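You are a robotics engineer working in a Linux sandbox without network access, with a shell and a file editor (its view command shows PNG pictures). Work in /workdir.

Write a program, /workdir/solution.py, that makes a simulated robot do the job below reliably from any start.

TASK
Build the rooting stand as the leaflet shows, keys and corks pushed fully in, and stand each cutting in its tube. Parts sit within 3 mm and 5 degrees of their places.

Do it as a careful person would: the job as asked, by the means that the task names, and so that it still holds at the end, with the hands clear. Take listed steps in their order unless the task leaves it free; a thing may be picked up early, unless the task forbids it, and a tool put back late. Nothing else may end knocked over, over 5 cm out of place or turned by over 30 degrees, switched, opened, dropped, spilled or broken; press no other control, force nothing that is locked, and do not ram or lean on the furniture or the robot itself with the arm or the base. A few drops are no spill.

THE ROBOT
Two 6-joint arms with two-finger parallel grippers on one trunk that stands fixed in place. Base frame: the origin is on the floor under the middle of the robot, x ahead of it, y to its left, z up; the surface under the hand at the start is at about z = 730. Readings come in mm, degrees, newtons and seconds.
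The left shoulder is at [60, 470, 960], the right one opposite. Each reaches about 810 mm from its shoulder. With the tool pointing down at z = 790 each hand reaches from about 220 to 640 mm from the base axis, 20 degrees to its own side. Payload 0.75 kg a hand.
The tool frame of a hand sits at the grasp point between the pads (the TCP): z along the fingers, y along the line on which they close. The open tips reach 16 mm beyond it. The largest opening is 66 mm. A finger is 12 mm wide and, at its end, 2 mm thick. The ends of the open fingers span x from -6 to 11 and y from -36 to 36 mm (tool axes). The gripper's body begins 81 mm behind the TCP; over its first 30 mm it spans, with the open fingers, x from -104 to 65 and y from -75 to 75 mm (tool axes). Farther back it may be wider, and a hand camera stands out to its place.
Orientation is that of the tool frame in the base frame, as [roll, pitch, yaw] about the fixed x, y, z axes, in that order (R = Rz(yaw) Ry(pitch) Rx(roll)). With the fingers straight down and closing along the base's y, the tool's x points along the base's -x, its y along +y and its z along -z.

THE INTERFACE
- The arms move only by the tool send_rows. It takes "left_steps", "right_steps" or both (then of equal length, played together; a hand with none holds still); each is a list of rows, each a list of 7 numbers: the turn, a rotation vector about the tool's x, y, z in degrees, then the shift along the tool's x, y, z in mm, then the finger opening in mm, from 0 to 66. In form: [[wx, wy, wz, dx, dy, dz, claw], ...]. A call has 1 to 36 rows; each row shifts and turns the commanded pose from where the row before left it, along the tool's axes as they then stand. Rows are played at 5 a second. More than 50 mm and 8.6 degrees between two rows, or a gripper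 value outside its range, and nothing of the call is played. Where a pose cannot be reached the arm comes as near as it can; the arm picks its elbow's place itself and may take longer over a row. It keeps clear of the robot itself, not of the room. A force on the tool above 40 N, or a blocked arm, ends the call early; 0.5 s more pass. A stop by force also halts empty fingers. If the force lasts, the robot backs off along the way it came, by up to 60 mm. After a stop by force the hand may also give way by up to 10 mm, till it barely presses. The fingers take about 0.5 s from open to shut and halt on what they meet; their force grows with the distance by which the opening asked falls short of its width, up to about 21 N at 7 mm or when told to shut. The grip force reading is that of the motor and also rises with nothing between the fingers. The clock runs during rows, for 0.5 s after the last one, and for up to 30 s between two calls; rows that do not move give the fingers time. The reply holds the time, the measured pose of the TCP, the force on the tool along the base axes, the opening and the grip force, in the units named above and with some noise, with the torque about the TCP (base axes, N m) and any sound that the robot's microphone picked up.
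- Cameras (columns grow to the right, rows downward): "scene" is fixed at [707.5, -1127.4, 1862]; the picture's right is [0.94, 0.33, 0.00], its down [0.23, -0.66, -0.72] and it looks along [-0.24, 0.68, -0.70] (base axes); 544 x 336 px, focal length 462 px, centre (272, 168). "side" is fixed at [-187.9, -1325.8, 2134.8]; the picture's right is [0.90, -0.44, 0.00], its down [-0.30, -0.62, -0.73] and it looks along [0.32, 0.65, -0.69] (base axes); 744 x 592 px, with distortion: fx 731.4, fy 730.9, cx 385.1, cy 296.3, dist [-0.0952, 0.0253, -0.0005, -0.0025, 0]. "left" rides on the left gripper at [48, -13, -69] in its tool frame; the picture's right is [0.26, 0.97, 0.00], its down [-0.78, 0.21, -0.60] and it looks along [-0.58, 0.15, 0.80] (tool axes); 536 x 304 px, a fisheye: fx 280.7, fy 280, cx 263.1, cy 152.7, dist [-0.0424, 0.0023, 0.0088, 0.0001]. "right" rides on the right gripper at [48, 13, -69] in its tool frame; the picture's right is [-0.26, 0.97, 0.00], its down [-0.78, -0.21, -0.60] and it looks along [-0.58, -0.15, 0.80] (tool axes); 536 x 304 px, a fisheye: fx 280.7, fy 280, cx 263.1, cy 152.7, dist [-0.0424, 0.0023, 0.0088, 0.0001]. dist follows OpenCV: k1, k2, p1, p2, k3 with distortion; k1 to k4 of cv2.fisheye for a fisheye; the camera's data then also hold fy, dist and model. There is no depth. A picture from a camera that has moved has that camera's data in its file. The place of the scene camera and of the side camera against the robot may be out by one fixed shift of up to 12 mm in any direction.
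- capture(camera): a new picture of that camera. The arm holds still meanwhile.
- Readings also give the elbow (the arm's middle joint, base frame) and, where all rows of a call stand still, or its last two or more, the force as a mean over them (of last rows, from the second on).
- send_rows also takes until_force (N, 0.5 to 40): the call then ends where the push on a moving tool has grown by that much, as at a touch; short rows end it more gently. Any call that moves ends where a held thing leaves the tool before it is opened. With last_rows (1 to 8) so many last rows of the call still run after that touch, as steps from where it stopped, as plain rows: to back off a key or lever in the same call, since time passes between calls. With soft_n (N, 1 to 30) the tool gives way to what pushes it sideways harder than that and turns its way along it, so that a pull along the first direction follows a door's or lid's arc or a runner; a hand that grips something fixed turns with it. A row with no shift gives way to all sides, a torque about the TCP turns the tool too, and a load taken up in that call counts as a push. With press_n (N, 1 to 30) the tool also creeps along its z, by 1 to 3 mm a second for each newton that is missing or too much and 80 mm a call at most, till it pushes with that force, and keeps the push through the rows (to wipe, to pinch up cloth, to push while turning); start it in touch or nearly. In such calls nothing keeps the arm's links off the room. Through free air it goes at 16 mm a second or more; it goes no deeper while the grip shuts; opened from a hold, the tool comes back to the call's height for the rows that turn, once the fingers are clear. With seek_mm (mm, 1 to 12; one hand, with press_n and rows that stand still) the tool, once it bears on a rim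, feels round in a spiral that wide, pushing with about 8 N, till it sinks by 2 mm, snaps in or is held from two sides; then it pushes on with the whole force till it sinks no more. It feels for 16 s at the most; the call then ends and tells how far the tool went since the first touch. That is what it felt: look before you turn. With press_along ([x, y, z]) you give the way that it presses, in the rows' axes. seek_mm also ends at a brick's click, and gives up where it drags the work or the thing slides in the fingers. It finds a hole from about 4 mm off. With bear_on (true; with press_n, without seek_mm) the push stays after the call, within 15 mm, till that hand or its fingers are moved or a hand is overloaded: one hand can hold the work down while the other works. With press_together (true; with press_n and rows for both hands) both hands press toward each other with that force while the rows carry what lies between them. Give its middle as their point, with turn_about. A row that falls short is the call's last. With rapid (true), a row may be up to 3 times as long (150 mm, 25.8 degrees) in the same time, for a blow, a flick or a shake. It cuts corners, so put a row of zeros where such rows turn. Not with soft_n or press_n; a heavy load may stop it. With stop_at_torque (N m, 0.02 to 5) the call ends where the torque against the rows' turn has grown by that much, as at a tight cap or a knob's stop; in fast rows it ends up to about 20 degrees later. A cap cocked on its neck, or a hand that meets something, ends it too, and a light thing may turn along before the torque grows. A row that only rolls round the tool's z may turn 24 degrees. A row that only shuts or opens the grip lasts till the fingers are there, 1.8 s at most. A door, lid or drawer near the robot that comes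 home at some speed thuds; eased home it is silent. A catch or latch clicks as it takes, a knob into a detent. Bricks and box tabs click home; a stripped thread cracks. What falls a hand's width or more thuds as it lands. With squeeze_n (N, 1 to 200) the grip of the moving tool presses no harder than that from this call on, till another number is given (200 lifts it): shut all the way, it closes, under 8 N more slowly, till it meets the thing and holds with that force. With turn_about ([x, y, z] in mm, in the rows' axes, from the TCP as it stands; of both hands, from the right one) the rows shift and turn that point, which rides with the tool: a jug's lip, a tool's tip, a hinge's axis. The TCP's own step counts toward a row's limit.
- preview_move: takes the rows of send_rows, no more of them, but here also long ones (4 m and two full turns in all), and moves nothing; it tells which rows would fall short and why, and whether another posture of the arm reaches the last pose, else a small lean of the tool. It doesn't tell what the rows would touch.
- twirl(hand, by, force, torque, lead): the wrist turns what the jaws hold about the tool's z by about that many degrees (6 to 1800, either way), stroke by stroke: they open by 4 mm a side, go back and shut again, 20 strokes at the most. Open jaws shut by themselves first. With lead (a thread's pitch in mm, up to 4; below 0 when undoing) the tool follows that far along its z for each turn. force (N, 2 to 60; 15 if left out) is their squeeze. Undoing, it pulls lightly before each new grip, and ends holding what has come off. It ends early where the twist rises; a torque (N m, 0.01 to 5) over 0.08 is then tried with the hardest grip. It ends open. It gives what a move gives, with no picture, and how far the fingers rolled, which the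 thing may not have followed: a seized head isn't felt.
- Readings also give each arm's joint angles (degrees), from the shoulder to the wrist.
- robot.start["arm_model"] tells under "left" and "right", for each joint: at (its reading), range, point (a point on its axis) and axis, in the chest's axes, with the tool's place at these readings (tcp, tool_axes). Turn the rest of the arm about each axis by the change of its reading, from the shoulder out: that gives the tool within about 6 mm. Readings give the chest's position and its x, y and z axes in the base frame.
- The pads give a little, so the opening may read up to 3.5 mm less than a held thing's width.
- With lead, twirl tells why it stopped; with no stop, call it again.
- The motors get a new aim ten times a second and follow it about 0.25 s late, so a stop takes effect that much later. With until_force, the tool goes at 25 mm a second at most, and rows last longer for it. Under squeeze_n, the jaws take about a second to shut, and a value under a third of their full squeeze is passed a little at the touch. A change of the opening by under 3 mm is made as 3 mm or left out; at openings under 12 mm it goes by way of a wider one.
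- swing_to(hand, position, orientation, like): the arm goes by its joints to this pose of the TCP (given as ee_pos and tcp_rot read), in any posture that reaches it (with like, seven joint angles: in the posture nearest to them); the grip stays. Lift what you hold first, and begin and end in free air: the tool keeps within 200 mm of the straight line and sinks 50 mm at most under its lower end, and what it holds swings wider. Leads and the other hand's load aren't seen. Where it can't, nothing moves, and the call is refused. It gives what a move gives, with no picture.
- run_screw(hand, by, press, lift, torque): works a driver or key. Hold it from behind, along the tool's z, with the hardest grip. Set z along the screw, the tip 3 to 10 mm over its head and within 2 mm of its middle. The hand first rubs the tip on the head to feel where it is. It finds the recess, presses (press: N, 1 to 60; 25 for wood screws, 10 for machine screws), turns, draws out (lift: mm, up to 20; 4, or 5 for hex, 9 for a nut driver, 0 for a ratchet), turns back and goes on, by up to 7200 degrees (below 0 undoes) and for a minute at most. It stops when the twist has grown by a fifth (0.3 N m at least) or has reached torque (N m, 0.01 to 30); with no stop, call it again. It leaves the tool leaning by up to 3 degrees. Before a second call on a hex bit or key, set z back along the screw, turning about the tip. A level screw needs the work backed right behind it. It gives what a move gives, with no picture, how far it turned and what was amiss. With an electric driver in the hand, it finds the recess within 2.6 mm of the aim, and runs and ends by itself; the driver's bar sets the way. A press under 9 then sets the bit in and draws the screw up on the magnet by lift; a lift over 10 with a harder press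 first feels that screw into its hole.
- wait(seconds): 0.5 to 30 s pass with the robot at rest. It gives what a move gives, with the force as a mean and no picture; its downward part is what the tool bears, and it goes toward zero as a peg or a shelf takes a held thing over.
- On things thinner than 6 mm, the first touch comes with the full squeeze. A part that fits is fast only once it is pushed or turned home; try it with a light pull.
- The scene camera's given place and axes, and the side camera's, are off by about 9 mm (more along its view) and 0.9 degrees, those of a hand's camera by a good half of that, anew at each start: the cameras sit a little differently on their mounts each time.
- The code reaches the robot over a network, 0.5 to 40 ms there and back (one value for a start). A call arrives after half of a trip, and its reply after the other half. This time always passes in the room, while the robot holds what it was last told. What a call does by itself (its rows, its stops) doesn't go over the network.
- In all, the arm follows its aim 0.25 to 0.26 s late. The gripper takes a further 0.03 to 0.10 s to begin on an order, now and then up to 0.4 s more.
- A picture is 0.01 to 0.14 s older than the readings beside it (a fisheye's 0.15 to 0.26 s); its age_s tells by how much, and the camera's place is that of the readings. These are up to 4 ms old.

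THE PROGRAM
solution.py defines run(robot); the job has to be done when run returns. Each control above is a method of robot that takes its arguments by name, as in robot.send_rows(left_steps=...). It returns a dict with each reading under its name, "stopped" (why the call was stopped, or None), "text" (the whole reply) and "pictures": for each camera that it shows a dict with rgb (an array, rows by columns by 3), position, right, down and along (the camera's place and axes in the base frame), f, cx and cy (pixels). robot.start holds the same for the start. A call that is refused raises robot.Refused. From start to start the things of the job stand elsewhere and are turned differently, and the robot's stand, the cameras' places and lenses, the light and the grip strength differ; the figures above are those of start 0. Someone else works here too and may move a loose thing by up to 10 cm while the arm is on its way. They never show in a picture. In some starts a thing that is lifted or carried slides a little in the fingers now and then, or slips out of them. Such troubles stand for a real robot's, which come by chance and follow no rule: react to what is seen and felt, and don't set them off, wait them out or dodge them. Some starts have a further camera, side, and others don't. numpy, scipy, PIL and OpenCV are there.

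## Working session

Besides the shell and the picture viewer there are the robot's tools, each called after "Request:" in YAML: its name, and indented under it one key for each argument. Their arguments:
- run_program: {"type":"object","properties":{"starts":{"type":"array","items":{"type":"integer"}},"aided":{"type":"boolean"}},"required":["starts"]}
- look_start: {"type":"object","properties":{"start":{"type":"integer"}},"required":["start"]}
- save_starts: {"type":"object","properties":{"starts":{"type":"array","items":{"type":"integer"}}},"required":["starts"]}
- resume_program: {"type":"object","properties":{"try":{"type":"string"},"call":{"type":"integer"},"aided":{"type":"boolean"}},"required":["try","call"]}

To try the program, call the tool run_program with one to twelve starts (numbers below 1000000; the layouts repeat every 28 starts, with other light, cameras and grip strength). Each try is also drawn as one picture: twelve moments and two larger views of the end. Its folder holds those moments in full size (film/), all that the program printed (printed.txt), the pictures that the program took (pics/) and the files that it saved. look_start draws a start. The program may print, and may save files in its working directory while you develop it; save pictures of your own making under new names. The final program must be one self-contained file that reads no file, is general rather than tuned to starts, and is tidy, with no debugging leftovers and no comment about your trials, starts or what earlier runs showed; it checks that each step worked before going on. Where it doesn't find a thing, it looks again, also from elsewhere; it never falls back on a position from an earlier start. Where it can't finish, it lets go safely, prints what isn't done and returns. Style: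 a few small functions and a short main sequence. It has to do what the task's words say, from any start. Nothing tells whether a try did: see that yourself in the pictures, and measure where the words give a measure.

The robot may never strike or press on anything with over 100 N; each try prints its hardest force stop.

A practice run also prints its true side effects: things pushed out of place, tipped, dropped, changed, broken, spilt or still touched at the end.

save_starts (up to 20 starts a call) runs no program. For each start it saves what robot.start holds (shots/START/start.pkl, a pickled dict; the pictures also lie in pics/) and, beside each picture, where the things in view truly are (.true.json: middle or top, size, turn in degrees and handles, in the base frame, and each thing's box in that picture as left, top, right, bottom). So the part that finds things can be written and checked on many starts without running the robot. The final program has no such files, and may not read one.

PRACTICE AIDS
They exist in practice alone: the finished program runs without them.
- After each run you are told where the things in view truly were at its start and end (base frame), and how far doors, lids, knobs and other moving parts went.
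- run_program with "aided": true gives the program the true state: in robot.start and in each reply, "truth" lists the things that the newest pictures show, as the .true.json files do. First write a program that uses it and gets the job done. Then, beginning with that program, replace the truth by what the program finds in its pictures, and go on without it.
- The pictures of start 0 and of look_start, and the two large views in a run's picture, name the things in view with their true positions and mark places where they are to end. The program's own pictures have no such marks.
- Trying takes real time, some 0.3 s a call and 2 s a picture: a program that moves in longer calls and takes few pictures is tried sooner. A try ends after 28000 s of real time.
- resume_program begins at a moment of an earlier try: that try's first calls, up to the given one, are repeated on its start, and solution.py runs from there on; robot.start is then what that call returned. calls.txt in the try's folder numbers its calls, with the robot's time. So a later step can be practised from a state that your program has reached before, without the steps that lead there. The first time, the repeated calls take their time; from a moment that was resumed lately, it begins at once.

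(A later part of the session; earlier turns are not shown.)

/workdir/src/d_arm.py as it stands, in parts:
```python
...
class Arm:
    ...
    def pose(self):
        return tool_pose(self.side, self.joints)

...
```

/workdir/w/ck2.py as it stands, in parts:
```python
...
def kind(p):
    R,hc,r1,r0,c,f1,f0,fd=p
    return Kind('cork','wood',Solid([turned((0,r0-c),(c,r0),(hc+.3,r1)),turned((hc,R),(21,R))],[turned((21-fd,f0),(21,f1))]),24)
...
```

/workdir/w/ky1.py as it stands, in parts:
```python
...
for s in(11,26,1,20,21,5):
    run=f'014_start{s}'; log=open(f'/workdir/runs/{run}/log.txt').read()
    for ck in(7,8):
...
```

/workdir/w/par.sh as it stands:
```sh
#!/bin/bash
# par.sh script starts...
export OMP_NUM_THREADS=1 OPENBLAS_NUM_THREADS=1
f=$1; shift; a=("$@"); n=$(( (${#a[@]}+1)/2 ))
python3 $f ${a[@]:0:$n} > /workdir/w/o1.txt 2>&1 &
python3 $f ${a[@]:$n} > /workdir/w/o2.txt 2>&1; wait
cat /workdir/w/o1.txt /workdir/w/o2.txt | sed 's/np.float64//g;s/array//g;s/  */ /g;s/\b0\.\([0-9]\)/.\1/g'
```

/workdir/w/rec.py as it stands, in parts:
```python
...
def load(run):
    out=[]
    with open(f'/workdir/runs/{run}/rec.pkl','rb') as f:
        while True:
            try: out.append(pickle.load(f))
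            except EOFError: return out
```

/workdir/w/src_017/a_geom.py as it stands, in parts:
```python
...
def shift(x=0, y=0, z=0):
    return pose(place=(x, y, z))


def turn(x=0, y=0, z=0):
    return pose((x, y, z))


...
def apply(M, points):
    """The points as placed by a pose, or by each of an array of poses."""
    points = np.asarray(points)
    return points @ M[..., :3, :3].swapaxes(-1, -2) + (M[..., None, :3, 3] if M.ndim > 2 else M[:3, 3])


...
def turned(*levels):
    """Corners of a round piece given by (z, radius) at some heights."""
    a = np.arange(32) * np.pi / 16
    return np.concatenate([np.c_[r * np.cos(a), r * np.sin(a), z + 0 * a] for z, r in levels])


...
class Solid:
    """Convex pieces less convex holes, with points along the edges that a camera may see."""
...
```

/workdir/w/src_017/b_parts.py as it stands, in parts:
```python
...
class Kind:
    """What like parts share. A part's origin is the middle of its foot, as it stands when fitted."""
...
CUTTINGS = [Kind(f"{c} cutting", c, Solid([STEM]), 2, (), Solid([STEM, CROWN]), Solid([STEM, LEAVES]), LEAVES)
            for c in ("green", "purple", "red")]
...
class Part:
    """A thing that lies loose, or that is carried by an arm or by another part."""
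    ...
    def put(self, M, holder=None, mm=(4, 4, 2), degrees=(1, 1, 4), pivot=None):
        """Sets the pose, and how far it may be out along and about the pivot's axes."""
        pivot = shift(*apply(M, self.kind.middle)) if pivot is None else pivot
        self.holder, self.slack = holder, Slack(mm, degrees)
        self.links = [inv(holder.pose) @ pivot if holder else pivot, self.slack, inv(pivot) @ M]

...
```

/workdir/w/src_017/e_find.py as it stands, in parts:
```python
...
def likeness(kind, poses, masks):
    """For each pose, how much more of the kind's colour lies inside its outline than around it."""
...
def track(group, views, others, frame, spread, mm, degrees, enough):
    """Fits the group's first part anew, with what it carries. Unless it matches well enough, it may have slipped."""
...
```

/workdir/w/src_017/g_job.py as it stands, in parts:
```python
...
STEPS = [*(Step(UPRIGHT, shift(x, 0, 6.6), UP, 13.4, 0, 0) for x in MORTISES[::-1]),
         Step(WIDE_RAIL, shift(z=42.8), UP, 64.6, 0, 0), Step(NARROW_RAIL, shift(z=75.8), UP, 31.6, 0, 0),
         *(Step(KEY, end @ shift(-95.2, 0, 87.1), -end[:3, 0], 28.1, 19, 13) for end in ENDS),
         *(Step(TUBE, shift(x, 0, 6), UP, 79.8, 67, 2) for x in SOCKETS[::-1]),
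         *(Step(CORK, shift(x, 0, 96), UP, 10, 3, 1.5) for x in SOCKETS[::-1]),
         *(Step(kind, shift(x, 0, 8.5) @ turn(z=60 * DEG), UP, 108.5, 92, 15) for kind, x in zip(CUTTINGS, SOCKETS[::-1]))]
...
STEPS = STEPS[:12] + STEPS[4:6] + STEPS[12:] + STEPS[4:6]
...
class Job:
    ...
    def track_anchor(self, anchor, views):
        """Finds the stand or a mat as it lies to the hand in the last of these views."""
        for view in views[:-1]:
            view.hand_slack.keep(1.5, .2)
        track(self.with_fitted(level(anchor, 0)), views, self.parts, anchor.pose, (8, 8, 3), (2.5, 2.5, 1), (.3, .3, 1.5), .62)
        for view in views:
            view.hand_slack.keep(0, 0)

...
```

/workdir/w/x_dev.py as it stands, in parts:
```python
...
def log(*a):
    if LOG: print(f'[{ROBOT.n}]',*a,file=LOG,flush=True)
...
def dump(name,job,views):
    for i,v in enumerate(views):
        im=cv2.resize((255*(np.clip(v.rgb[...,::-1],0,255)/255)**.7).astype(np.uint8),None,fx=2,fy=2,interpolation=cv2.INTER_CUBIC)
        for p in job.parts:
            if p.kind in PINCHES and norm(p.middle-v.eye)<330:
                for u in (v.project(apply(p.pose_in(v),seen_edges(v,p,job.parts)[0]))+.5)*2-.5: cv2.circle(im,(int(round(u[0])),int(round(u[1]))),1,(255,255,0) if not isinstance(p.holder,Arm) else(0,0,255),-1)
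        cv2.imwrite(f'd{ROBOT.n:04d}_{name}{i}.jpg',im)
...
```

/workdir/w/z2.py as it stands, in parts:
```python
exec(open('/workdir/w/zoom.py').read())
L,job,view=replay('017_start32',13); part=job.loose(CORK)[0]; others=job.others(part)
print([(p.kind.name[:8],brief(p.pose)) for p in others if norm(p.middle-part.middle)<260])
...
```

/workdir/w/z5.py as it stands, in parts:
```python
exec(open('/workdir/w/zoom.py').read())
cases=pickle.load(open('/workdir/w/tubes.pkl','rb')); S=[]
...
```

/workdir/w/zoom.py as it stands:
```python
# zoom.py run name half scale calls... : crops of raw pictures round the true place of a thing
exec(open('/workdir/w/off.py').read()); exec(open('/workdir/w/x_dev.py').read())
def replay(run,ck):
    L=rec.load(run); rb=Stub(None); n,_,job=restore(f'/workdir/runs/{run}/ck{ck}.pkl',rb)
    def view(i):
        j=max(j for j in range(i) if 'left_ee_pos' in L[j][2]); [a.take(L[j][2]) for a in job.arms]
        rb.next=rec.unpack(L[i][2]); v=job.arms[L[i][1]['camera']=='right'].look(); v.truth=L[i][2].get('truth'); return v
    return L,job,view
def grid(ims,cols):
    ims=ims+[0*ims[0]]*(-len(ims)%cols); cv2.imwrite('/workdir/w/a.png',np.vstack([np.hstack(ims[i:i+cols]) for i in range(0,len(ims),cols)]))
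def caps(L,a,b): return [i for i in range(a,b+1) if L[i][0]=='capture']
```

```bash
cd /workdir; cat > w/z7.py <<'E'
exec(open('/workdir/w/zoom.py').read())
import re
STUB={k:Kind('',k.colour,Solid([turned((112,2.8),(136,2.8))]),hull=Solid([turned((112,2.8),(136,2.8))],step=1.5)) for k in CUTTINGS}
def score(job,part,step,views):
    part.put(job.base.pose@step.place,job.base); frame=job.base.pose@step.place@turn(x=np.pi/2)
    track([part],views,job.parts,frame,1+9*abs(step.way[[0,2,1]]),2,2,.68)
    off=apply(inv(job.base.pose),part.middle)-apply(step.place,part.kind.middle); masks={v:v.free for v in views}
    lk=likeness(part.kind,part.pose[None],masks)[0]
    if part.kind in CUTTINGS:
        P=job.base.pose@step.place@np.array([shift(x,y) for x in range(-4,5) for y in range(-4,5)]); lk=likeness(STUB[part.kind],P,masks).max()
    return part.match,lk,off@step.way,norm(np.cross(off,step.way))
R=[]
for s in sys.argv[1:]:
  run='017_start'+s; log_=open(f'/workdir/runs/{run}/log.txt').read()
  cks={int(k):int(n) for n,k in re.findall(r'\[(\d+)\] ck (\d+)',log_)}; L=rec.load(run); rec.load=lambda r,L=L,f=rec.load,run=run:L if r==run else f(r)
  for k in (3,4,5,6,7,8,9,10,11,12,13,14,16,17,18,19):
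    if k not in cks: break
    L,job,view=replay(run,k); n=cks[k]; views=[view(i) for i in caps(L,n-3,n)[-2:]]; job.track_anchor(job.base,views)
    if k!=16:
        step=STEPS[k-3]; p=min((p for p in job.parts if p.kind is step.kind),key=lambda p:norm(p.middle-apply(job.base.pose@step.place,p.kind.middle)))
        gone=(s=='36' and k>16) or (s=='51' and k in(17,18))
        R.append((step.kind.name,not gone,s,k-1,*score(job,p,step,views)))
    if k not in(14,19):
        step=STEPS[k-2]; p=Part(step.kind,np.eye(4)); job.parts.append(p); R.append((step.kind.name,False,s,k,*score(job,p,step,views)))
pickle.dump(R,open(f'/workdir/w/z7_{sys.argv[1]}.pkl','wb'))
E
w/par.sh w/z7.py 32 36 46 30 51 41 40 50; cat > w/z8.py <<'E'
import pickle,glob,collections
D=collections.defaultdict(list)
for f in glob.glob('/workdir/w/z7_*.pkl'):
    for n,there,s,k,m,l,a,b in pickle.load(open(f,'rb')):
        if there or (abs(a)<8 or 'key' in n and a>-6) and b<(12 if 'cut' in n else 4): D[n.split()[-1],there].append((m,l))
for k,v in sorted(D.items()):
    v.sort(key=lambda x:(x[1] if k[0] in('cutting','cork') else x[0]),reverse=not k[1]); print(k,len(v),' '.join(f'{m:.2f}/{l:.2f}' for m,l in v[:12]).replace('0.','.'))
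E
python3 w/z8.py
```

```text
('cork', False) 7 .33/-.01 .41/-.02 .46/-.04 .35/-.04 .49/-.04 .66/-.06 .47/-.08
('cork', True) 22 .63/.24 .72/.40 .71/.40 .68/.55 .69/.55 .65/.60 .66/.62 .73/.65 .68/.66 .74/.66 .68/.67 .72/.68
('cutting', False) 16 .55/.06 .40/.00 .55/.00 .60/.00 .48/.00 .56/.00 .51/.00 .58/.00 .57/.00 .56/.00 .53/.00 .54/.00
('cutting', True) 8 .63/.27 .69/.28 .62/.31 .66/.31 .66/.40 .50/.41 .67/.49 .70/.50
('key', False) 11 .63/.10 .59/.06 .56/-.03 .50/.09 .50/.20 .49/.16 .49/.07 .45/.13 .40/.02 .37/.08 .00/-.09
('key', True) 16 .70/.22 .71/.23 .74/.22 .74/.21 .74/.06 .74/.14 .74/.15 .74/.11 .74/.22 .75/.25 .76/.19 .77/.21
('rail', True) 16 .71/.44 .72/.47 .74/.49 .74/.59 .76/.59 .77/.39 .77/.57 .77/.39 .78/.34 .78/.35 .78/.39 .78/.52
('tube', False) 21 .72/.02 .71/.01 .70/-.00 .70/.01 .70/.06 .70/.04 .69/.03 .69/.00 .68/.02 .67/.01 .66/.02 .66/.03
('tube', True) 24 .69/-.01 .72/.01 .74/-.02 .75/-.14 .75/-.09 .76/.06 .76/-.05 .77/-.10 .77/-.13 .78/-.00 .78/-.11 .79/-.01
('upright', False) 6 .42/-.13 .42/-.07 .31/-.02 .26/.00 .00/.00 .00/-.07
('upright', True) 16 .65/.02 .68/.00 .68/.32 .69/-.03 .70/.13 .70/.23 .70/.07 .70/.05 .71/-.00 .73/.19 .73/.21 .73/-.02
```

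```bash
cd /workdir && wc -l src/*.py && cat src/a_geom.py src/b_parts.py
```

```text
  192 src/a_geom.py
  132 src/b_parts.py
  168 src/c_view.py
  147 src/d_arm.py
  222 src/e_find.py
  232 src/f_plan.py
  433 src/g_job.py
 1526 total
"""Builds the rooting stand: finds the parts with the hand cameras and fits them one by one.

Lengths are in mm and angles in radians; a pose is a 4x4 matrix in the robot's base frame.
"""
import itertools
from collections import namedtuple
from contextlib import suppress

import cv2
import numpy as np
from numpy.linalg import inv, norm
from scipy.spatial import ConvexHull
from scipy.spatial.transform import Rotation

DEG = np.pi / 180
TABLE = 730.0


# ---------------------------------------------------------------- poses

def pose(turn=(0, 0, 0), place=(0, 0, 0)):
    """Pose from a rotation (vector or matrix) and a place."""
    M = np.eye(4)
    M[:3, :3] = turn if np.ndim(turn) == 2 else cv2.Rodrigues(np.array(turn, float))[0]
    M[:3, 3] = place
    return M


def shift(x=0, y=0, z=0):
    return pose(place=(x, y, z))


def turn(x=0, y=0, z=0):
    return pose((x, y, z))


def spin(axis, angles):
    """Turns about one of the three axes, by one angle or an array of them."""
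    M = np.tile(np.eye(4), (*np.shape(angles), 1, 1))
    i, j = (axis + 1) % 3, (axis + 2) % 3
    M[..., i, i] = M[..., j, j] = np.cos(angles)
    M[..., j, i], M[..., i, j] = np.sin(angles), -np.sin(angles)
    return M


def circle(count):
    return spin(2, np.arange(count) * 2 * np.pi / count)


def apply(M, points):
    """The points as placed by a pose, or by each of an array of poses."""
    points = np.asarray(points)
    return points @ M[..., :3, :3].swapaxes(-1, -2) + (M[..., None, :3, 3] if M.ndim > 2 else M[:3, 3])


def rotvec(M):
    return Rotation.from_matrix(M[:3, :3]).as_rotvec()


def glide(start, end, count):
    """So many poses in even steps from the start to the end, with the end."""
    D = inv(start) @ end
    return np.array([start @ pose(rotvec(D) * t, D[:3, 3] * t) for t in np.arange(1, count + 1) / count])


def unit(v):
    return v / (norm(v, axis=-1, keepdims=True) + 1e-9)


def adjoint(M):
    """Takes a small (shift, turn) in the frame M to one about the base origin."""
    R = M[:3, :3]
    A = np.zeros((6, 6))
    A[:3, :3] = A[3:, 3:] = R
    A[:3, 3:] = np.cross(M[:3, 3], R.T).T
    return A


class Slack:
    """An uncertain small shift and turn in a chain of poses, with its spread in mm and degrees."""

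    def __init__(self, mm=0, degrees=0):
        self.x = np.zeros(6)
        self.keep(mm, degrees)

    def keep(self, mm, degrees):
        """Takes the present value as the expected one, with a new spread."""
        self.expected = self.x
        self.spread = np.r_[np.ones(3) * mm, np.ones(3) * degrees * DEG]

    @property
    def pose(self):
        return pose(self.x[3:], self.x[:3])


def follow(chain):
    """The pose at the end of a chain of poses and slacks, and the frame of each slack."""
    M, frames = np.eye(4), {}
    for link in chain:
        if isinstance(link, Slack):
            M = frames[link] = M @ link.pose
        else:
            M = M @ link
    return M, frames


# ---------------------------------------------------------------- shapes

BEVELS = unit(np.array([d for d in itertools.product(range(-2, 3), repeat=3) if 2 in np.abs(d)]))


def box(x0, x1, y0, y1, z0, z1):
    return np.array(list(itertools.product((x0, x1), (y0, y1), (z0, z1))), float)


def squared(*levels):
    """Corners of a piece given by (z, half length, half width) at some heights."""
    return np.concatenate([box(-a, a, -b, b, z, z)[::2] for z, a, b in levels])


def turned(*levels):
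    """Corners of a round piece given by (z, radius) at some heights."""
    a = np.arange(32) * np.pi / 16
    return np.concatenate([np.c_[r * np.cos(a), r * np.sin(a), z + 0 * a] for z, r in levels])


def hull_edges(hull, step):
    """Rows of (point, direction, the normals of both faces) along the edges of a convex piece."""
    rows = []
    for i, k in np.ndindex(hull.neighbors.shape):
        j = hull.neighbors[i, k]
        n1, n2 = hull.equations[i, :3], hull.equations[j, :3]
        if i < j and n1 @ n2 < .9995:
            a, b = hull.points[np.delete(hull.simplices[i], k)]
            n = max(1, round(norm(b - a) / step))
            along = a + (np.arange(n)[:, None] + .5) / n * (b - a)
            rows.append(np.c_[along, np.tile(np.r_[unit(np.cross(n1, n2)), n1, n2], (n, 1))])
    return np.concatenate(rows)


class Solid:
    """Convex pieces less convex holes, with points along the edges that a camera may see."""

    def __init__(self, pieces, holes=(), step=2.5):
        hulls = [ConvexHull(p) for p in (*pieces, *holes)]
        planes = [np.unique(h.equations.round(5), axis=0) for h in hulls]
        self.pieces, self.holes = planes[:len(pieces)], planes[len(pieces):]
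        self.bevelled = [np.r_[p, np.c_[BEVELS, -(corners @ BEVELS.T).max(0)]] for p, corners in zip(planes, pieces)]
        self.corners = np.concatenate(pieces)
        self.low, self.high = self.corners.min(0), self.corners.max(0)
        edges = [hull_edges(h, step) for h in hulls]
        self.piece_middle = np.concatenate([h.points.mean(0) + 0 * e[:, :3] for h, e in zip(hulls, edges)])
        self.frames = [e[::4, :3] for e in edges[:len(pieces)]]
        outer = np.concatenate([np.full(len(e), i < len(pieces)) for i, e in enumerate(edges)])
        P, D, N1, N2 = np.split(np.concatenate(edges), 4, 1)
        around = np.arange(16) * np.pi / 8 + .1
        filled = sum(self.distance(P + .3 * (np.cos(a) * N1 + np.sin(a) * np.cross(D, N1))) < 0 for a in around)
        smooth = (N1 * N2).sum(1) > .93
        keep = np.where(smooth, outer & (abs(self.distance(P)) < .05), filled % 8 > 0)
        self.P, self.D, self.N1, self.N2, self.smooth = (a[keep] for a in (P, D, N1, N2, smooth))
        self.piece_middle = self.piece_middle[keep]
        self.jutting = (outer & (filled < 8) | smooth)[keep]

    def distance(self, points, closely=False):
        """Signed distance of points from the surface; off the corners it is too small, unless reckoned closely."""
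        flat = points.reshape(-1, 3).T
        d = np.min([(p[:, :3] @ flat + p[:, 3:]).max(0) for p in (self.bevelled if closely else self.pieces)], 0)
        for p in self.holes:
            d = np.maximum(d, -(p[:, :3] @ flat + p[:, 3:]).max(0))
        return d.reshape(points.shape[:-1])

    def hides(self, points, eye):
        """Which points lie behind this solid, seen from the eye."""
        u = unit(eye - points) + 1e-9
        a, b = (self.low - points) / u, (self.high - points) / u
        near = np.maximum(np.minimum(a, b).max(1), .4)
        far = np.minimum(np.maximum(a, b).min(1), norm(eye - points, axis=1))
        hit = far > near + .3
        if hit.any():
            t = near[hit, None] + (far - near)[hit, None] * np.linspace(.1, .99, 14) ** 1.6
            hit[hit] = self.distance(points[hit, None] + u[hit, None] * t[..., None]).min(1) < -.03
        return hit

    def facing(self, eyes):
        """How far each eye lies in front of the two faces at each edge point."""
        return [eyes @ N.T - (self.P * N).sum(1) for N in (self.N1, self.N2)]

    def edges(self, eye, rim_only):
        """Points and directions of the edges and rounded outlines that face the eye."""
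        a, b = self.facing(eye)
        keep = np.where(self.smooth | rim_only, a * b < 0, ~self.jutting | (a > 0) | (b > 0))
        return self.P[keep], self.D[keep] * np.sign(b[keep, None])


# ---------------------------------------------------------------- parts

SOCKETS = (-52, 0, 52)
MORTISES = (-95, 95)
FINGER = [np.r_[box(-.5, 9.6, -.6, .2, 13, 13), box(-16, 18, 3.4, 20.5, -31.4, -31.4)],
          np.r_[box(-16, 18, 3.4, 20.5, -31.4, -31.4), box(-27, 29, 3.4, 27, -61, -51)]]


def finger_pieces(opening):
    """Corners of both fingertips, then of both fingers' roots, in the tool's frame."""
    return [(piece + [0, opening / 2, 0]) * [1, side, 1] for piece in FINGER for side in (1, -1)]


def plate(width, height, slot, depth):
    sockets = [turned((max(height - 12, 0), 13.4), (height, 13.4)) + [x, 0, 0] for x in SOCKETS]
    slots = [box(x - 6.45, x + 6.45, -slot / 2, slot / 2, height - depth, height) for x in MORTISES]
    return Solid([box(-115, 115, -width / 2, width / 2, 0, height)], sockets + slots)


class Kind:
    """What like parts share. A part's origin is the middle of its foot, as it stands when fitted."""

    def __init__(self, name, colour, solid, symmetry=1, lies=(), bulk=None, hull=None, mark=None, fixture=False):
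        self.name, self.colour, self.solid, self.bulk = name, colour, solid, bulk or solid
        self.glass, self.symmetries = colour == "glass", circle(symmetry)
        corners = solid.corners if mark is None else mark
        self.middle, self.extent = (corners.min(0) + corners.max(0)) / 2, np.ptp(corners, axis=0)
        self.size = norm(self.extent)
        self.hull = hull or Solid([corners], step=self.size / 30)
        self.rests = np.array([turn(*np.radians(r)) for r in ((0, 0, 0), *lies)])
        self.headings = spin(2, np.array([-.2, 0, .2])) if fixture else circle(24)
        self.perch = (0, 0) if fixture else (12, 12) if bulk else (0, 14)

    def tilts(self, poses):
        """About which axes such a part may be turned: what stands on its foot stands level."""
        free = (poses[..., 2, 2] < .999) | (self is KEY)
        return np.stack([free, free, free | True], -1)


BASE = Kind("base", "wood", plate(76, 20, 26.7, 15), 2)
WIDE_RAIL = Kind("wide rail", "wood", plate(54, 10, 38.7, 10), 2)
NARROW_RAIL = Kind("narrow rail", "dark wood", plate(44, 10, 26.7, 10), 2)
UPRIGHT = Kind("upright", "wood", Solid(
    [squared((0, 4.5, 11.5), (2, 6, 13), (98.8, 6, 13), (100.8, 4.4, 11.4)), box(-6, 6, -26, 26, 14.4, 36.4),
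     box(-6, 6, -19, 19, 30, 69)], [box(-6, 6, -5.55, 5.55, 80, 91.1)]), 2)
KEY = Kind("key", "brown", Solid(
    [box(-22.3, -5.8, -6.8, 6.8, 0, 21.8), np.r_[box(-7, 20.8, -5, 5, 0, 9.9), box(22.3, 22.3, -3.5, 3.5, 1.3, 8.5)]]),
    1, [(90, 0, 0), (-90, 0, 0)])
TUBE = Kind("tube", "glass", Solid([turned((0, 9), (5, 12.8), (100, 12.8))], [turned((-2000, 9), (100, 11.3))]),
            24, [(0, 55, 0), (0, 85, 0)])
CORK = Kind("cork", "wood", Solid(
    [turned((0, 8.9), (10.6, 10.8)), turned((10.3, 14.4), (21, 14.4))], [turned((18.6, 4), (21, 6.3))]),
    24, [(0, 62, 0)])
STEM = turned((0, 2.8), (142, 2.8))
LEAVES = squared((126, 4, 1), (142, 24, 2), (172, 4, 2))
CROWN = squared((127, 4, 3), (140, 25, 5), (158, 27, 5), (175, 10, 4))
CUTTINGS = [Kind(f"{c} cutting", c, Solid([STEM]), 2, (), Solid([STEM, CROWN]), Solid([STEM, LEAVES]), LEAVES)
            for c in ("green", "purple", "red")]
MAT = box(-164, 164, -106, 106, 0, 8)
LEFT_MAT = Kind("mat with the holder", "mat", Solid(
    [box(-164, 164, -107.5, 107.5, 0, 8), box(6, 138, -95, -63, 7, 13)]
    + [box(x - 19.5, x + 19.5, -91.7, -66.3, 12, 27) for x in (28, 116)]), mark=MAT, fixture=True)
RIGHT_MAT = Kind("mat with the racks", "mat", Solid(
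    [box(-164.5, 164.5, -104.5, 104.5, 0, 8), box(-119.4, 80.6, 47.4, 91.4, 7, 34), box(-139, 139, -84.5, -48.3, 7, 44.5)],
    [turned((12, 13.4), (34, 13.4)) + [x - 19.4, 69.4, 0] for x in (-68, 0, 68)]), mark=MAT, fixture=True)
TRAY = Kind("tray", "brown", Solid([box(-150, 150, -110, 110, 0, 38)]), fixture=True)
SHEET = pose((0, 30 * DEG, 0), (0, 0, 2))
LEAFLET = Kind("leaflet", "brown", Solid([np.r_[apply(SHEET, box(0, 1, -210, 210, 0, 297)), box(0, 150, -210, 210, 0, 0)]]),
               mark=apply(SHEET, box(0, 1, -190, -11, 17, 77)), fixture=True)
GAP = Kind("gap before the table", "", Solid([box(-140, 0, y, y + 100, -2, -1) for y in range(-500, 600, 100)], step=10))
CLUTTER = Kind("other things", "", Solid([box(x, x + 110, 140, 300, 0, 60) for x in range(-190, 250, 110)], step=10))

# Where a part may be pinched: the point, the degrees from its y at which the fingers close, and the width there.
PINCHES = {
    BASE: [((x, 25.7, 17), 0, 24.6) for x in SOCKETS] + [((26, 0, 17), 90, 25.2)],
    UPRIGHT: [((0, 0, 58), 0, 38), ((0, 0, 58), 90, 12)],
    WIDE_RAIL: [((0, 0, 7), 0, 54)],
    NARROW_RAIL: [((0, 0, 7), 0, 44)],
    KEY: [((-14, 0, 14), 0, 13.6), ((-14, 0, 17), 90, 16.5)],
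    TUBE: [((0, 0, z), 0, 25.6) for z in (89, 55, 10)],
    CORK: [((0, 0, 16.5), 0, 28.6)],
    **{kind: [((0, 0, 104), angle, 5.6) for angle in (90, 70, 110, 50, 130)] for kind in CUTTINGS}}

# How a part may be put down on the way: its turns about x and y on the table, and holes in the racks.
SET_DOWN = {KEY: [(0, 0), (25, 0), (-25, 0), (90, 0), (-90, 0)], TUBE: [(0, 90), (0, 72)],
            CORK: [(0, 0), (0, 62)]}
RACK_HOLES = {TUBE: [(x - 19.4, 69.4, 12) for x in (-68, 0, 68)],
              **{kind: [(x, -66.4, 12) for x in (-98, 0, 98)] for kind in CUTTINGS}}


class Part:
    """A thing that lies loose, or that is carried by an arm or by another part."""

    def __init__(self, kind, M, holder=None):
        self.kind, self.match, self.likeness = kind, 0, 0
        self.put(M, holder)

    def put(self, M, holder=None, mm=(4, 4, 2), degrees=(1, 1, 4), pivot=None):
        """Sets the pose, and how far it may be out along and about the pivot's axes."""
        pivot = shift(*apply(M, self.kind.middle)) if pivot is None else pivot
        self.holder, self.slack = holder, Slack(mm, degrees)
        self.links = [inv(holder.pose) @ pivot if holder else pivot, self.slack, inv(pivot) @ M]

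    def chain_in(self, view):
        if self.holder is view.arm:
            return view.hand_chain + self.links
        return self.chain

    def pose_in(self, view):
        return follow(self.chain_in(view))[0]

    @property
    def chain(self):
        return (self.holder.chain if self.holder else []) + self.links

    @property
    def pose(self):
        return follow(self.chain)[0]

    @property
    def middle(self):
        return apply(self.pose, self.kind.middle)

    @property
    def seen(self):
        """Whether the pictures of the last fit bear this pose out."""
        return self.match > (.645 if self.kind.glass else .57) and self.likeness > .15

    def covers(self, point):
        return self.kind.hull.distance(apply(inv(self.pose), point)) < 6
```

```bash
cd /workdir && cat src/c_view.py src/d_arm.py
```

```text
# ---------------------------------------------------------------- pictures

# Middle and spread of log(red / green), log(blue / green) and log(green), counted from the table's.
COLOURS = {"table": ((0, 0, -.1), (.07, .1, .8)), "grey": ((.12, .21, -.5), (.07, .09, .4)),
           "wood": ((.39, -.23, -.2), (.15, .19, .7)), "dark wood": ((.41, .03, -.65), (.2, .2, .65)),
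           "ground": ((.08, .1, -.35), (.2, .25, .7)),
           "brown": ((.55, -.15, -.6), (.35, .6, 1.2)), "green": ((-.3, -.65, -.4), (.25, .4, .9)),
           "purple": ((.62, .7, -1.1), (.3, .35, 1)), "red": ((1.2, .15, -1.3), (.5, .3, 1)),
           "black": ((.15, .15, -1.9), (.3, .3, 1.2))}


class View:
    """A hand camera's picture, with the chain of poses that leads to the hand."""

    def __init__(self, picture, arm):
        self.arm, self.opening, self.blockers = arm, arm.width, arm.partner.body
        self.hand_slack = Slack(.4, .1)
        self.hand_chain = [*arm.chain, self.hand_slack]
        self.chain = [*self.hand_chain, *arm.mount]
        self.focal = np.array([picture["f"], picture["fy"]])
        self.centre = np.array([picture["cx"], picture["cy"]])
        self.lens = np.r_[picture["dist"][::-1], 1]
        self.rgb = cv2.GaussianBlur(picture["rgb"].astype(np.float32), (0, 0), .6)
        self.shades = {}
        self.update()
        self.mask_fingers()

    def update(self):
        self.pose = follow(self.chain)[0]
        self.hand = follow(self.hand_chain)[0]
        self.eye = self.pose[:3, 3]

    def mask_fingers(self):
        """Marks the pixels that neither a finger nor the picture's border spoils."""
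        self.free = np.zeros(self.rgb.shape[:2], np.uint8)
        self.free[4:-4, 4:-4] = 1
        for piece in finger_pieces(self.opening):
            pixels = self.project(apply(self.hand, piece))
            cv2.fillConvexPoly(self.free, cv2.convexHull(pixels.round().astype(np.int32)), 0)
        self.free = cv2.erode(self.free, np.ones((7, 7), np.uint8))

    def tones(self):
        red, green, blue = cv2.split(np.log(self.rgb + 6))
        return np.dstack([red - green, blue - green, green])

    def shade(self, colour):
        """How much each pixel is of this colour (0 to 255). Glass is what slightly tints the table or a mat."""
        if colour not in self.shades:
            tones = self.tones() - self.arm.table_tone
            if colour == "glass":
                cyan = cv2.GaussianBlur(.57 * tones[..., 1] - tones[..., 0], (0, 0), .7)
                plain = np.float32(abs(cyan) < .04)
                cyan -= cv2.blur(cyan * plain, (61, 61)) / (cv2.blur(plain, (61, 61)) + .05)
                share = np.clip(np.maximum(cyan, -.6 * cyan) / .04 - .25, 0, 1)
            elif colour == "mat":
                share = .5 + self.shade("grey") / 510 - self.shade("table") / 510
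            else:
                middle, spread = COLOURS[colour]
                share = 1 / (1 + (((tones - middle) / spread) ** 2).sum(2) ** 3)
            self.shades[colour] = (255 * share).astype(np.uint8)
        return self.shades[colour]

    def grain(self, blur):
        """How clearly the picture changes along one direction at each pixel, as cosine and sine of twice its angle."""
        if blur not in self.shades:
            dy, dx = np.gradient(np.log(self.rgb + 25), axis=(0, 1))
            sums = np.dstack([(dx * dx - dy * dy).sum(2), 2 * (dx * dy).sum(2), (dx * dx + dy * dy).sum(2)])
            sums = cv2.GaussianBlur(sums * self.free[..., None] / np.sqrt(sums[..., 2:] + 1e-3), (0, 0), blur)
            self.shades[blur] = sums[..., :2] / (sums[..., 2:] + .03 / blur)
        return self.shades[blur]

    def unexplained(self, parts, ground_only):
        """Marks the free pixels that none of these parts covers."""
        mask = self.free * (self.shade("ground") > 128 if ground_only else np.uint8(1))
        for part in parts:
            for frame in part.kind.solid.frames[part.kind.colour == "mat":]:
                pixels = self.project(apply(part.pose_in(self), frame))
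                cv2.fillConvexPoly(mask, cv2.convexHull(pixels.round().astype(np.int32)), 0)
        return cv2.erode(mask, np.ones((5, 5), np.uint8))

    def project(self, points):
        C = (points - self.eye) @ self.pose[:3, :3]
        r = np.hypot(C[..., 0], C[..., 1]) + 1e-9
        a = np.minimum(np.arctan2(r, C[..., 2]), 1.5)
        return C[..., :2] * (a * np.polyval(self.lens, a * a) / r)[..., None] * self.focal + self.centre

    def ray(self, pixels):
        u = (pixels - self.centre) / self.focal
        a = bent = norm(u, axis=-1, keepdims=True)
        for _ in range(5):
            a = bent / np.polyval(self.lens, a * a)
        return np.concatenate([unit(u) * np.sin(a), np.cos(a)], -1) @ self.pose[:3, :3].T

    def normals(self, points, directions):
        """Pixels of edge points, and the picture directions across the edges."""
        pixels = self.project(points)
        return pixels, unit(self.project(points + .2 * directions) - pixels)[..., ::-1] * [1, -1]

    def edge_offsets(self, pixels, across, reach, colour, faint=False):
        """How far across each expected edge the picture has one (or this colour ends), and how sure that is."""
        s = np.linspace(-1, 1, 25) * max(3.5, 2.5 * reach)
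        line = pixels[:, None] + across[:, None] * s[:, None]
        image = self.shade(colour) if colour else self.rgb
        values = sum(sample(image, line + t * across[:, None, ::-1] * [1, -1]) / 3 for t in (-1.3, 0, 1.3))
        fall = values[:, :-2] - values[:, 2:]
        slope = np.maximum(fall, 0) if colour else norm(fall, axis=2) / (s[2] - s[0])
        a, b, c = slope[:, :-2], slope[:, 1:-1], slope[:, 2:]
        at = s[2:-2] + (s[1] - s[0]) * np.clip((a - c) / np.minimum(2 * (a - 2 * b + c), -1e-9), -1, 1)
        contrast = (b / (800 if colour else values[:, 2:-2].mean(2) + 25)) ** 2
        weight = ((b > a) & (b >= c)) * contrast / (contrast + (.001 if faint else .007)) * np.exp(-.5 * (at / reach) ** 2)
        total = weight.sum(1) + 1e-9
        return (weight * at).sum(1) / total, total / (total + .15)


def sample(image, pixels):
    """The image's values at any array of pixels; zero outside."""
    flat = np.zeros((-(-pixels[..., 0].size // 1024), 1024, 2), np.float32)
    flat.reshape(-1, 2)[:pixels[..., 0].size] = pixels.reshape(-1, 2)
    values = cv2.remap(image, flat, None, cv2.INTER_LINEAR).reshape(-1, *image.shape[2:])
    return values[:pixels[..., 0].size].reshape(*pixels.shape[:-1], *image.shape[2:])


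def seen_edges(view, part, others, rim_only=False):
    """The part's edge points and directions that nothing hides in this view."""
    M = part.pose_in(view)
    P, D = (part.kind.hull if rim_only else part.kind.solid).edges(apply(inv(M), view.eye), rim_only)
    keep = sample(view.free, view.project(apply(M, P))) > 0 if part.kind.name != "finger" else P[:, 2] > -29
    for other in (*others, *view.blockers):
        if keep.any() and not other.kind.glass and not (rim_only and other is part):
            back = inv(other.pose_in(view))
            keep[keep] = ~other.kind.solid.hides(apply(back @ M, P[keep]), apply(back, view.eye))
    return P[keep], D[keep]


def adjust(views, parts, slacks, others=(), reaches=(3, 2, 2, 1.5, 1.5, 1, 1, 1), roughly=False):
    """Sets the slacks so that the parts' edges meet those in the pictures; gives how well they do (0 to 1)."""
    columns = {s: slice(6 * i, 6 * i + 6) for i, s in enumerate(slacks)}
    spread = np.concatenate([s.spread for s in slacks]) + 1e-6
    for step, reach in enumerate(reaches):
        if step % 3 == 0:
            edges = {(v, p): seen_edges(v, p, {*parts, *others}, roughly) for v in views for p in parts}
        H, g = np.diag(spread ** -2), np.concatenate([s.expected - s.x for s in slacks]) / spread ** 2
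        found = [np.zeros(3)]
        for (view, part), (P, D) in edges.items():
            if len(P) < 6:
                continue
            M, part_frames = follow(part.chain_in(view))
            P = apply(M, P)
            pixels, across = view.normals(P, D @ M[:3, :3].T)
            offset, weight = view.edge_offsets(pixels, across, reach, roughly and part.kind.colour, part.kind.glass)
            found.append(weight * np.exp(-.5 * offset ** 2))
            pull = np.stack([((view.project(P + e) - pixels) * across).sum(1) for e in np.eye(3) * .01], 1) / .01
            A = np.zeros((6, len(g)))
            for sign, frames in ((1, part_frames), (-1, follow(view.chain)[1])):
                for slack in frames.keys() & columns.keys():
                    A[:, columns[slack]] += sign * adjoint(frames[slack])
            J = np.c_[pull, np.cross(P, pull)]
            weighted = J.T * weight / (1 + reach) ** 2
            H += A.T @ (weighted @ J) @ A
            g += A.T @ (weighted @ offset)
        change = np.linalg.solve(H * spread * spread[:, None], g * spread) * spread
        for slack in slacks:
            slack.x = slack.x + change[columns[slack]]
        for view in views:
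            view.update()
    return np.concatenate(found).mean()


# ---------------------------------------------------------------- arms

SHOULDERS = {"left": (60.3, 469.7, 959.8), "right": (60.3, -469.7, 959.8)}
LINKS = ((0, 0, 0), (0, 0, 0), (59.5, 0, 300), (0, 0, 299.7), (0, 0, 0), (0, 0, 199.6))
AXES = (2, 1, 1, 2, 1, 2)
JOINT_LOW = np.radians([-120, -60, 17, -130, 12, -170])
JOINT_HIGH = np.radians([120, 70, 165, 130, 124, 170])
JOINT_PLAY = np.radians([.16, .9, .48, .15, .22, .17])

HAND_BULK = Kind("hand", "", Solid([np.r_[box(-1, 10, -16, 16, 13, 13), box(-27, 29, -42, 42, -78, -60)],
                                    box(-104, 70, -75, 75, -135, -78), box(-50, 50, -50, 50, -250, -135)], step=50))
FOREARM = Kind("forearm", "", Solid([box(-45, 45, -45, 45, -40, 330)], step=50))


def tool_pose(side, joints, count=6):
    """The tool's pose, or that of the link after so many joints."""
    M = shift(*SHOULDERS[side])
    for i, (link, axis) in enumerate(zip(LINKS[:count], AXES)):
        M = M @ shift(*link) @ spin(axis, joints[..., i])
    return M


def joints_for(side, M):
    """Joint angles for tool poses; a pose out of reach gives a straight elbow."""
    x, y, z = np.moveaxis(M[..., :3, 3] - LINKS[5][2] * M[..., :3, 2] - SHOULDERS[side], -1, 0)
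    upper, fore, crook = norm(LINKS[2]), LINKS[3][2], np.arctan2(LINKS[2][0], LINKS[2][2])
    bend = np.arccos(np.clip((x * x + y * y + z * z - upper ** 2 - fore ** 2) / (2 * upper * fore), -1, 1))
    waist = np.arctan2(y, x)
    lean = np.arctan2(np.hypot(x, y), z) - np.arctan2(fore * np.sin(bend), upper + fore * np.cos(bend))
    W = spin(1, -lean - bend) @ spin(2, -waist) @ M
    return np.stack([waist, lean - crook, bend + crook, np.arctan2(W[..., 1, 2], W[..., 0, 2]),
                     np.arccos(np.clip(W[..., 2, 2], -1, 1)), np.arctan2(W[..., 2, 1], -W[..., 2, 0])], -1)


def sag(joints):
    """How far the arm's weight draws each joint from its aim."""
    upper, fore, hand = np.sin([joints[..., 1] + .2, joints[..., 1:3].sum(-1), joints[..., [1, 2, 4]].sum(-1)])
    return np.stack([0 * hand, .85 * upper + .55 * fore + .15 * hand, .25 * fore + .07 * hand, 0 * hand, .4 * hand, 0 * hand], -1) * DEG


def camera_pose(picture):
    axes = np.c_[picture["right"], picture["down"], picture["along"]]
    return pose(Rotation.from_matrix(axes).as_matrix(), picture["position"])


class Arm:
    """One arm. Its poses are true ones: the joints' readings plus offsets that the pictures give."""

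    def __init__(self, robot, side):
        self.robot, self.side = robot, side
        self.offsets = [Slack(0, np.eye(3)[axis] * d) for axis, d in zip(AXES, (.5, .5, .5, 2, 2, 3))]
        self.mount = [inv(self.read_pose(robot.start)) @ camera_pose(robot.start["pictures"][side]), Slack(5, .4)]
        self.take(robot.start)
        self.aim, self.opening = self.reading - sag(self.reading), 66

    def read_pose(self, reply):
        rotation = Rotation.from_euler("xyz", reply[f"{self.side}_tcp_rot"], degrees=True)
        return pose(rotation.as_matrix(), reply[f"{self.side}_ee_pos"])

    def take(self, reply):
        self.reading = joints_for(self.side, self.read_pose(reply))
        self.force = np.array(reply[f"{self.side}_contact_force"])
        self.width = reply[f"{self.side}_gripper_width"]

    @property
    def joints(self):
        return self.reading + [s.x.sum() for s in self.offsets]

    @property
    def pose(self):
        return tool_pose(self.side, self.joints)

    @property
    def chain(self):
        links = [(shift(*link) @ spin(axis, q), s) for link, axis, q, s in zip(LINKS, AXES, self.reading, self.offsets)]
        return [shift(*SHOULDERS[self.side]), *itertools.chain(*links)]

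    @property
    def body(self):
        return [Part(HAND_BULK, self.pose), Part(FOREARM, tool_pose(self.side, self.joints, 3))]

    def look(self):
        picture = self.robot.capture(camera=self.side)["pictures"][self.side]
        self.reading = joints_for(self.side, camera_pose(picture) @ inv(self.mount[0]))
        return View(picture, self)

    def send(self, aims, **options):
        """Plays a row for each of these aims of the joints; tells whether all were played."""
        aims = sweep(self.side, [self.aim, *aims], 46, 8)
        for start in range(0, len(aims), 36):
            poses = tool_pose(self.side, np.array([self.aim, *aims[start:start + 36]]))
            rows = [np.r_[rotvec(D) / DEG, D[:3, 3], self.opening].tolist() for D in inv(poses[:-1]) @ poses[1:]]
            reply = self.robot.send_rows(**{f"{self.side}_steps": rows}, **options)
            self.take(reply)
            self.aim = aims[start:start + 36][-1]
            if reply["stopped"] or "out of reach" in reply["text"] or "press_n" in options:
                self.aim = self.reading - sag(self.reading)
                return False
        return True

    def follow(self, path, touching=False, **options):
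        """Goes through joint angles, leading each joint by the play of its friction."""
        path = np.array([self.joints, *path])
        earlier = path[np.maximum(np.arange(1, len(path)) - 2, 0)]
        lead = JOINT_PLAY * np.clip((path[1:] - earlier) / (.12 * DEG), -1, 1)
        aims = path[1:] + self.reading - self.joints - sag(path[1:]) + lead
        done = self.send([*aims, aims[-1]], **options)
        if done and not touching:
            self.correct_aim(lead[-1])
        return done

    def correct_aim(self, lead):
        """The robot doesn't tell its aim, so it is reckoned from where the joints come to rest in free air."""
        off, moved = self.reading - sag(self.reading) + lead - self.aim, abs(lead) / JOINT_PLAY
        usual = .3 * DEG + JOINT_PLAY * (1 - .7 * moved)
        self.aim = self.aim + np.clip(.4 * moved * off, off - usual, off + usual)

    def line(self, target, step=10, **options):
        """Goes straight to a pose of the tool."""
        D = inv(self.pose) @ target
        count = int(max(norm(D[:3, 3]) / step, norm(rotvec(D)) / (4 * DEG))) + 1
        return self.follow(joints_for(self.side, glide(self.pose, target, count)), **options)

    def settle(self, target, tolerance, tries=5):
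        """Goes to a pose, again and again till the fingertips and what lies around them are this near."""
        for _ in range(tries):
            self.line(target)
            if norm(apply(self.pose - target, box(-40, 40, 0, 0, 0, 50)), axis=1).max() < tolerance:
                break

    def grip(self, opening, **options):
        if opening != self.opening:
            self.opening = float(opening)
            self.send([self.aim] * 4, **options)


def sweep(side, corners, mm=34, degrees=6.8):
    """Joint angles in small steps along straight lines in joint space."""
    path = []
    for a, b in zip(corners, corners[1:]):
        M = tool_pose(side, np.linspace(a, b, 11))
        D = inv(M[:-1]) @ M[1:]
        pace = max(norm(D[:, :3, 3], axis=1).max() / mm, Rotation.from_matrix(D[:, :3, :3]).magnitude().max() / DEG / degrees)
        path += list(np.linspace(a, b, int(max(10 * pace, abs(b - a).max() / DEG / degrees)) + 2)[1:])
```

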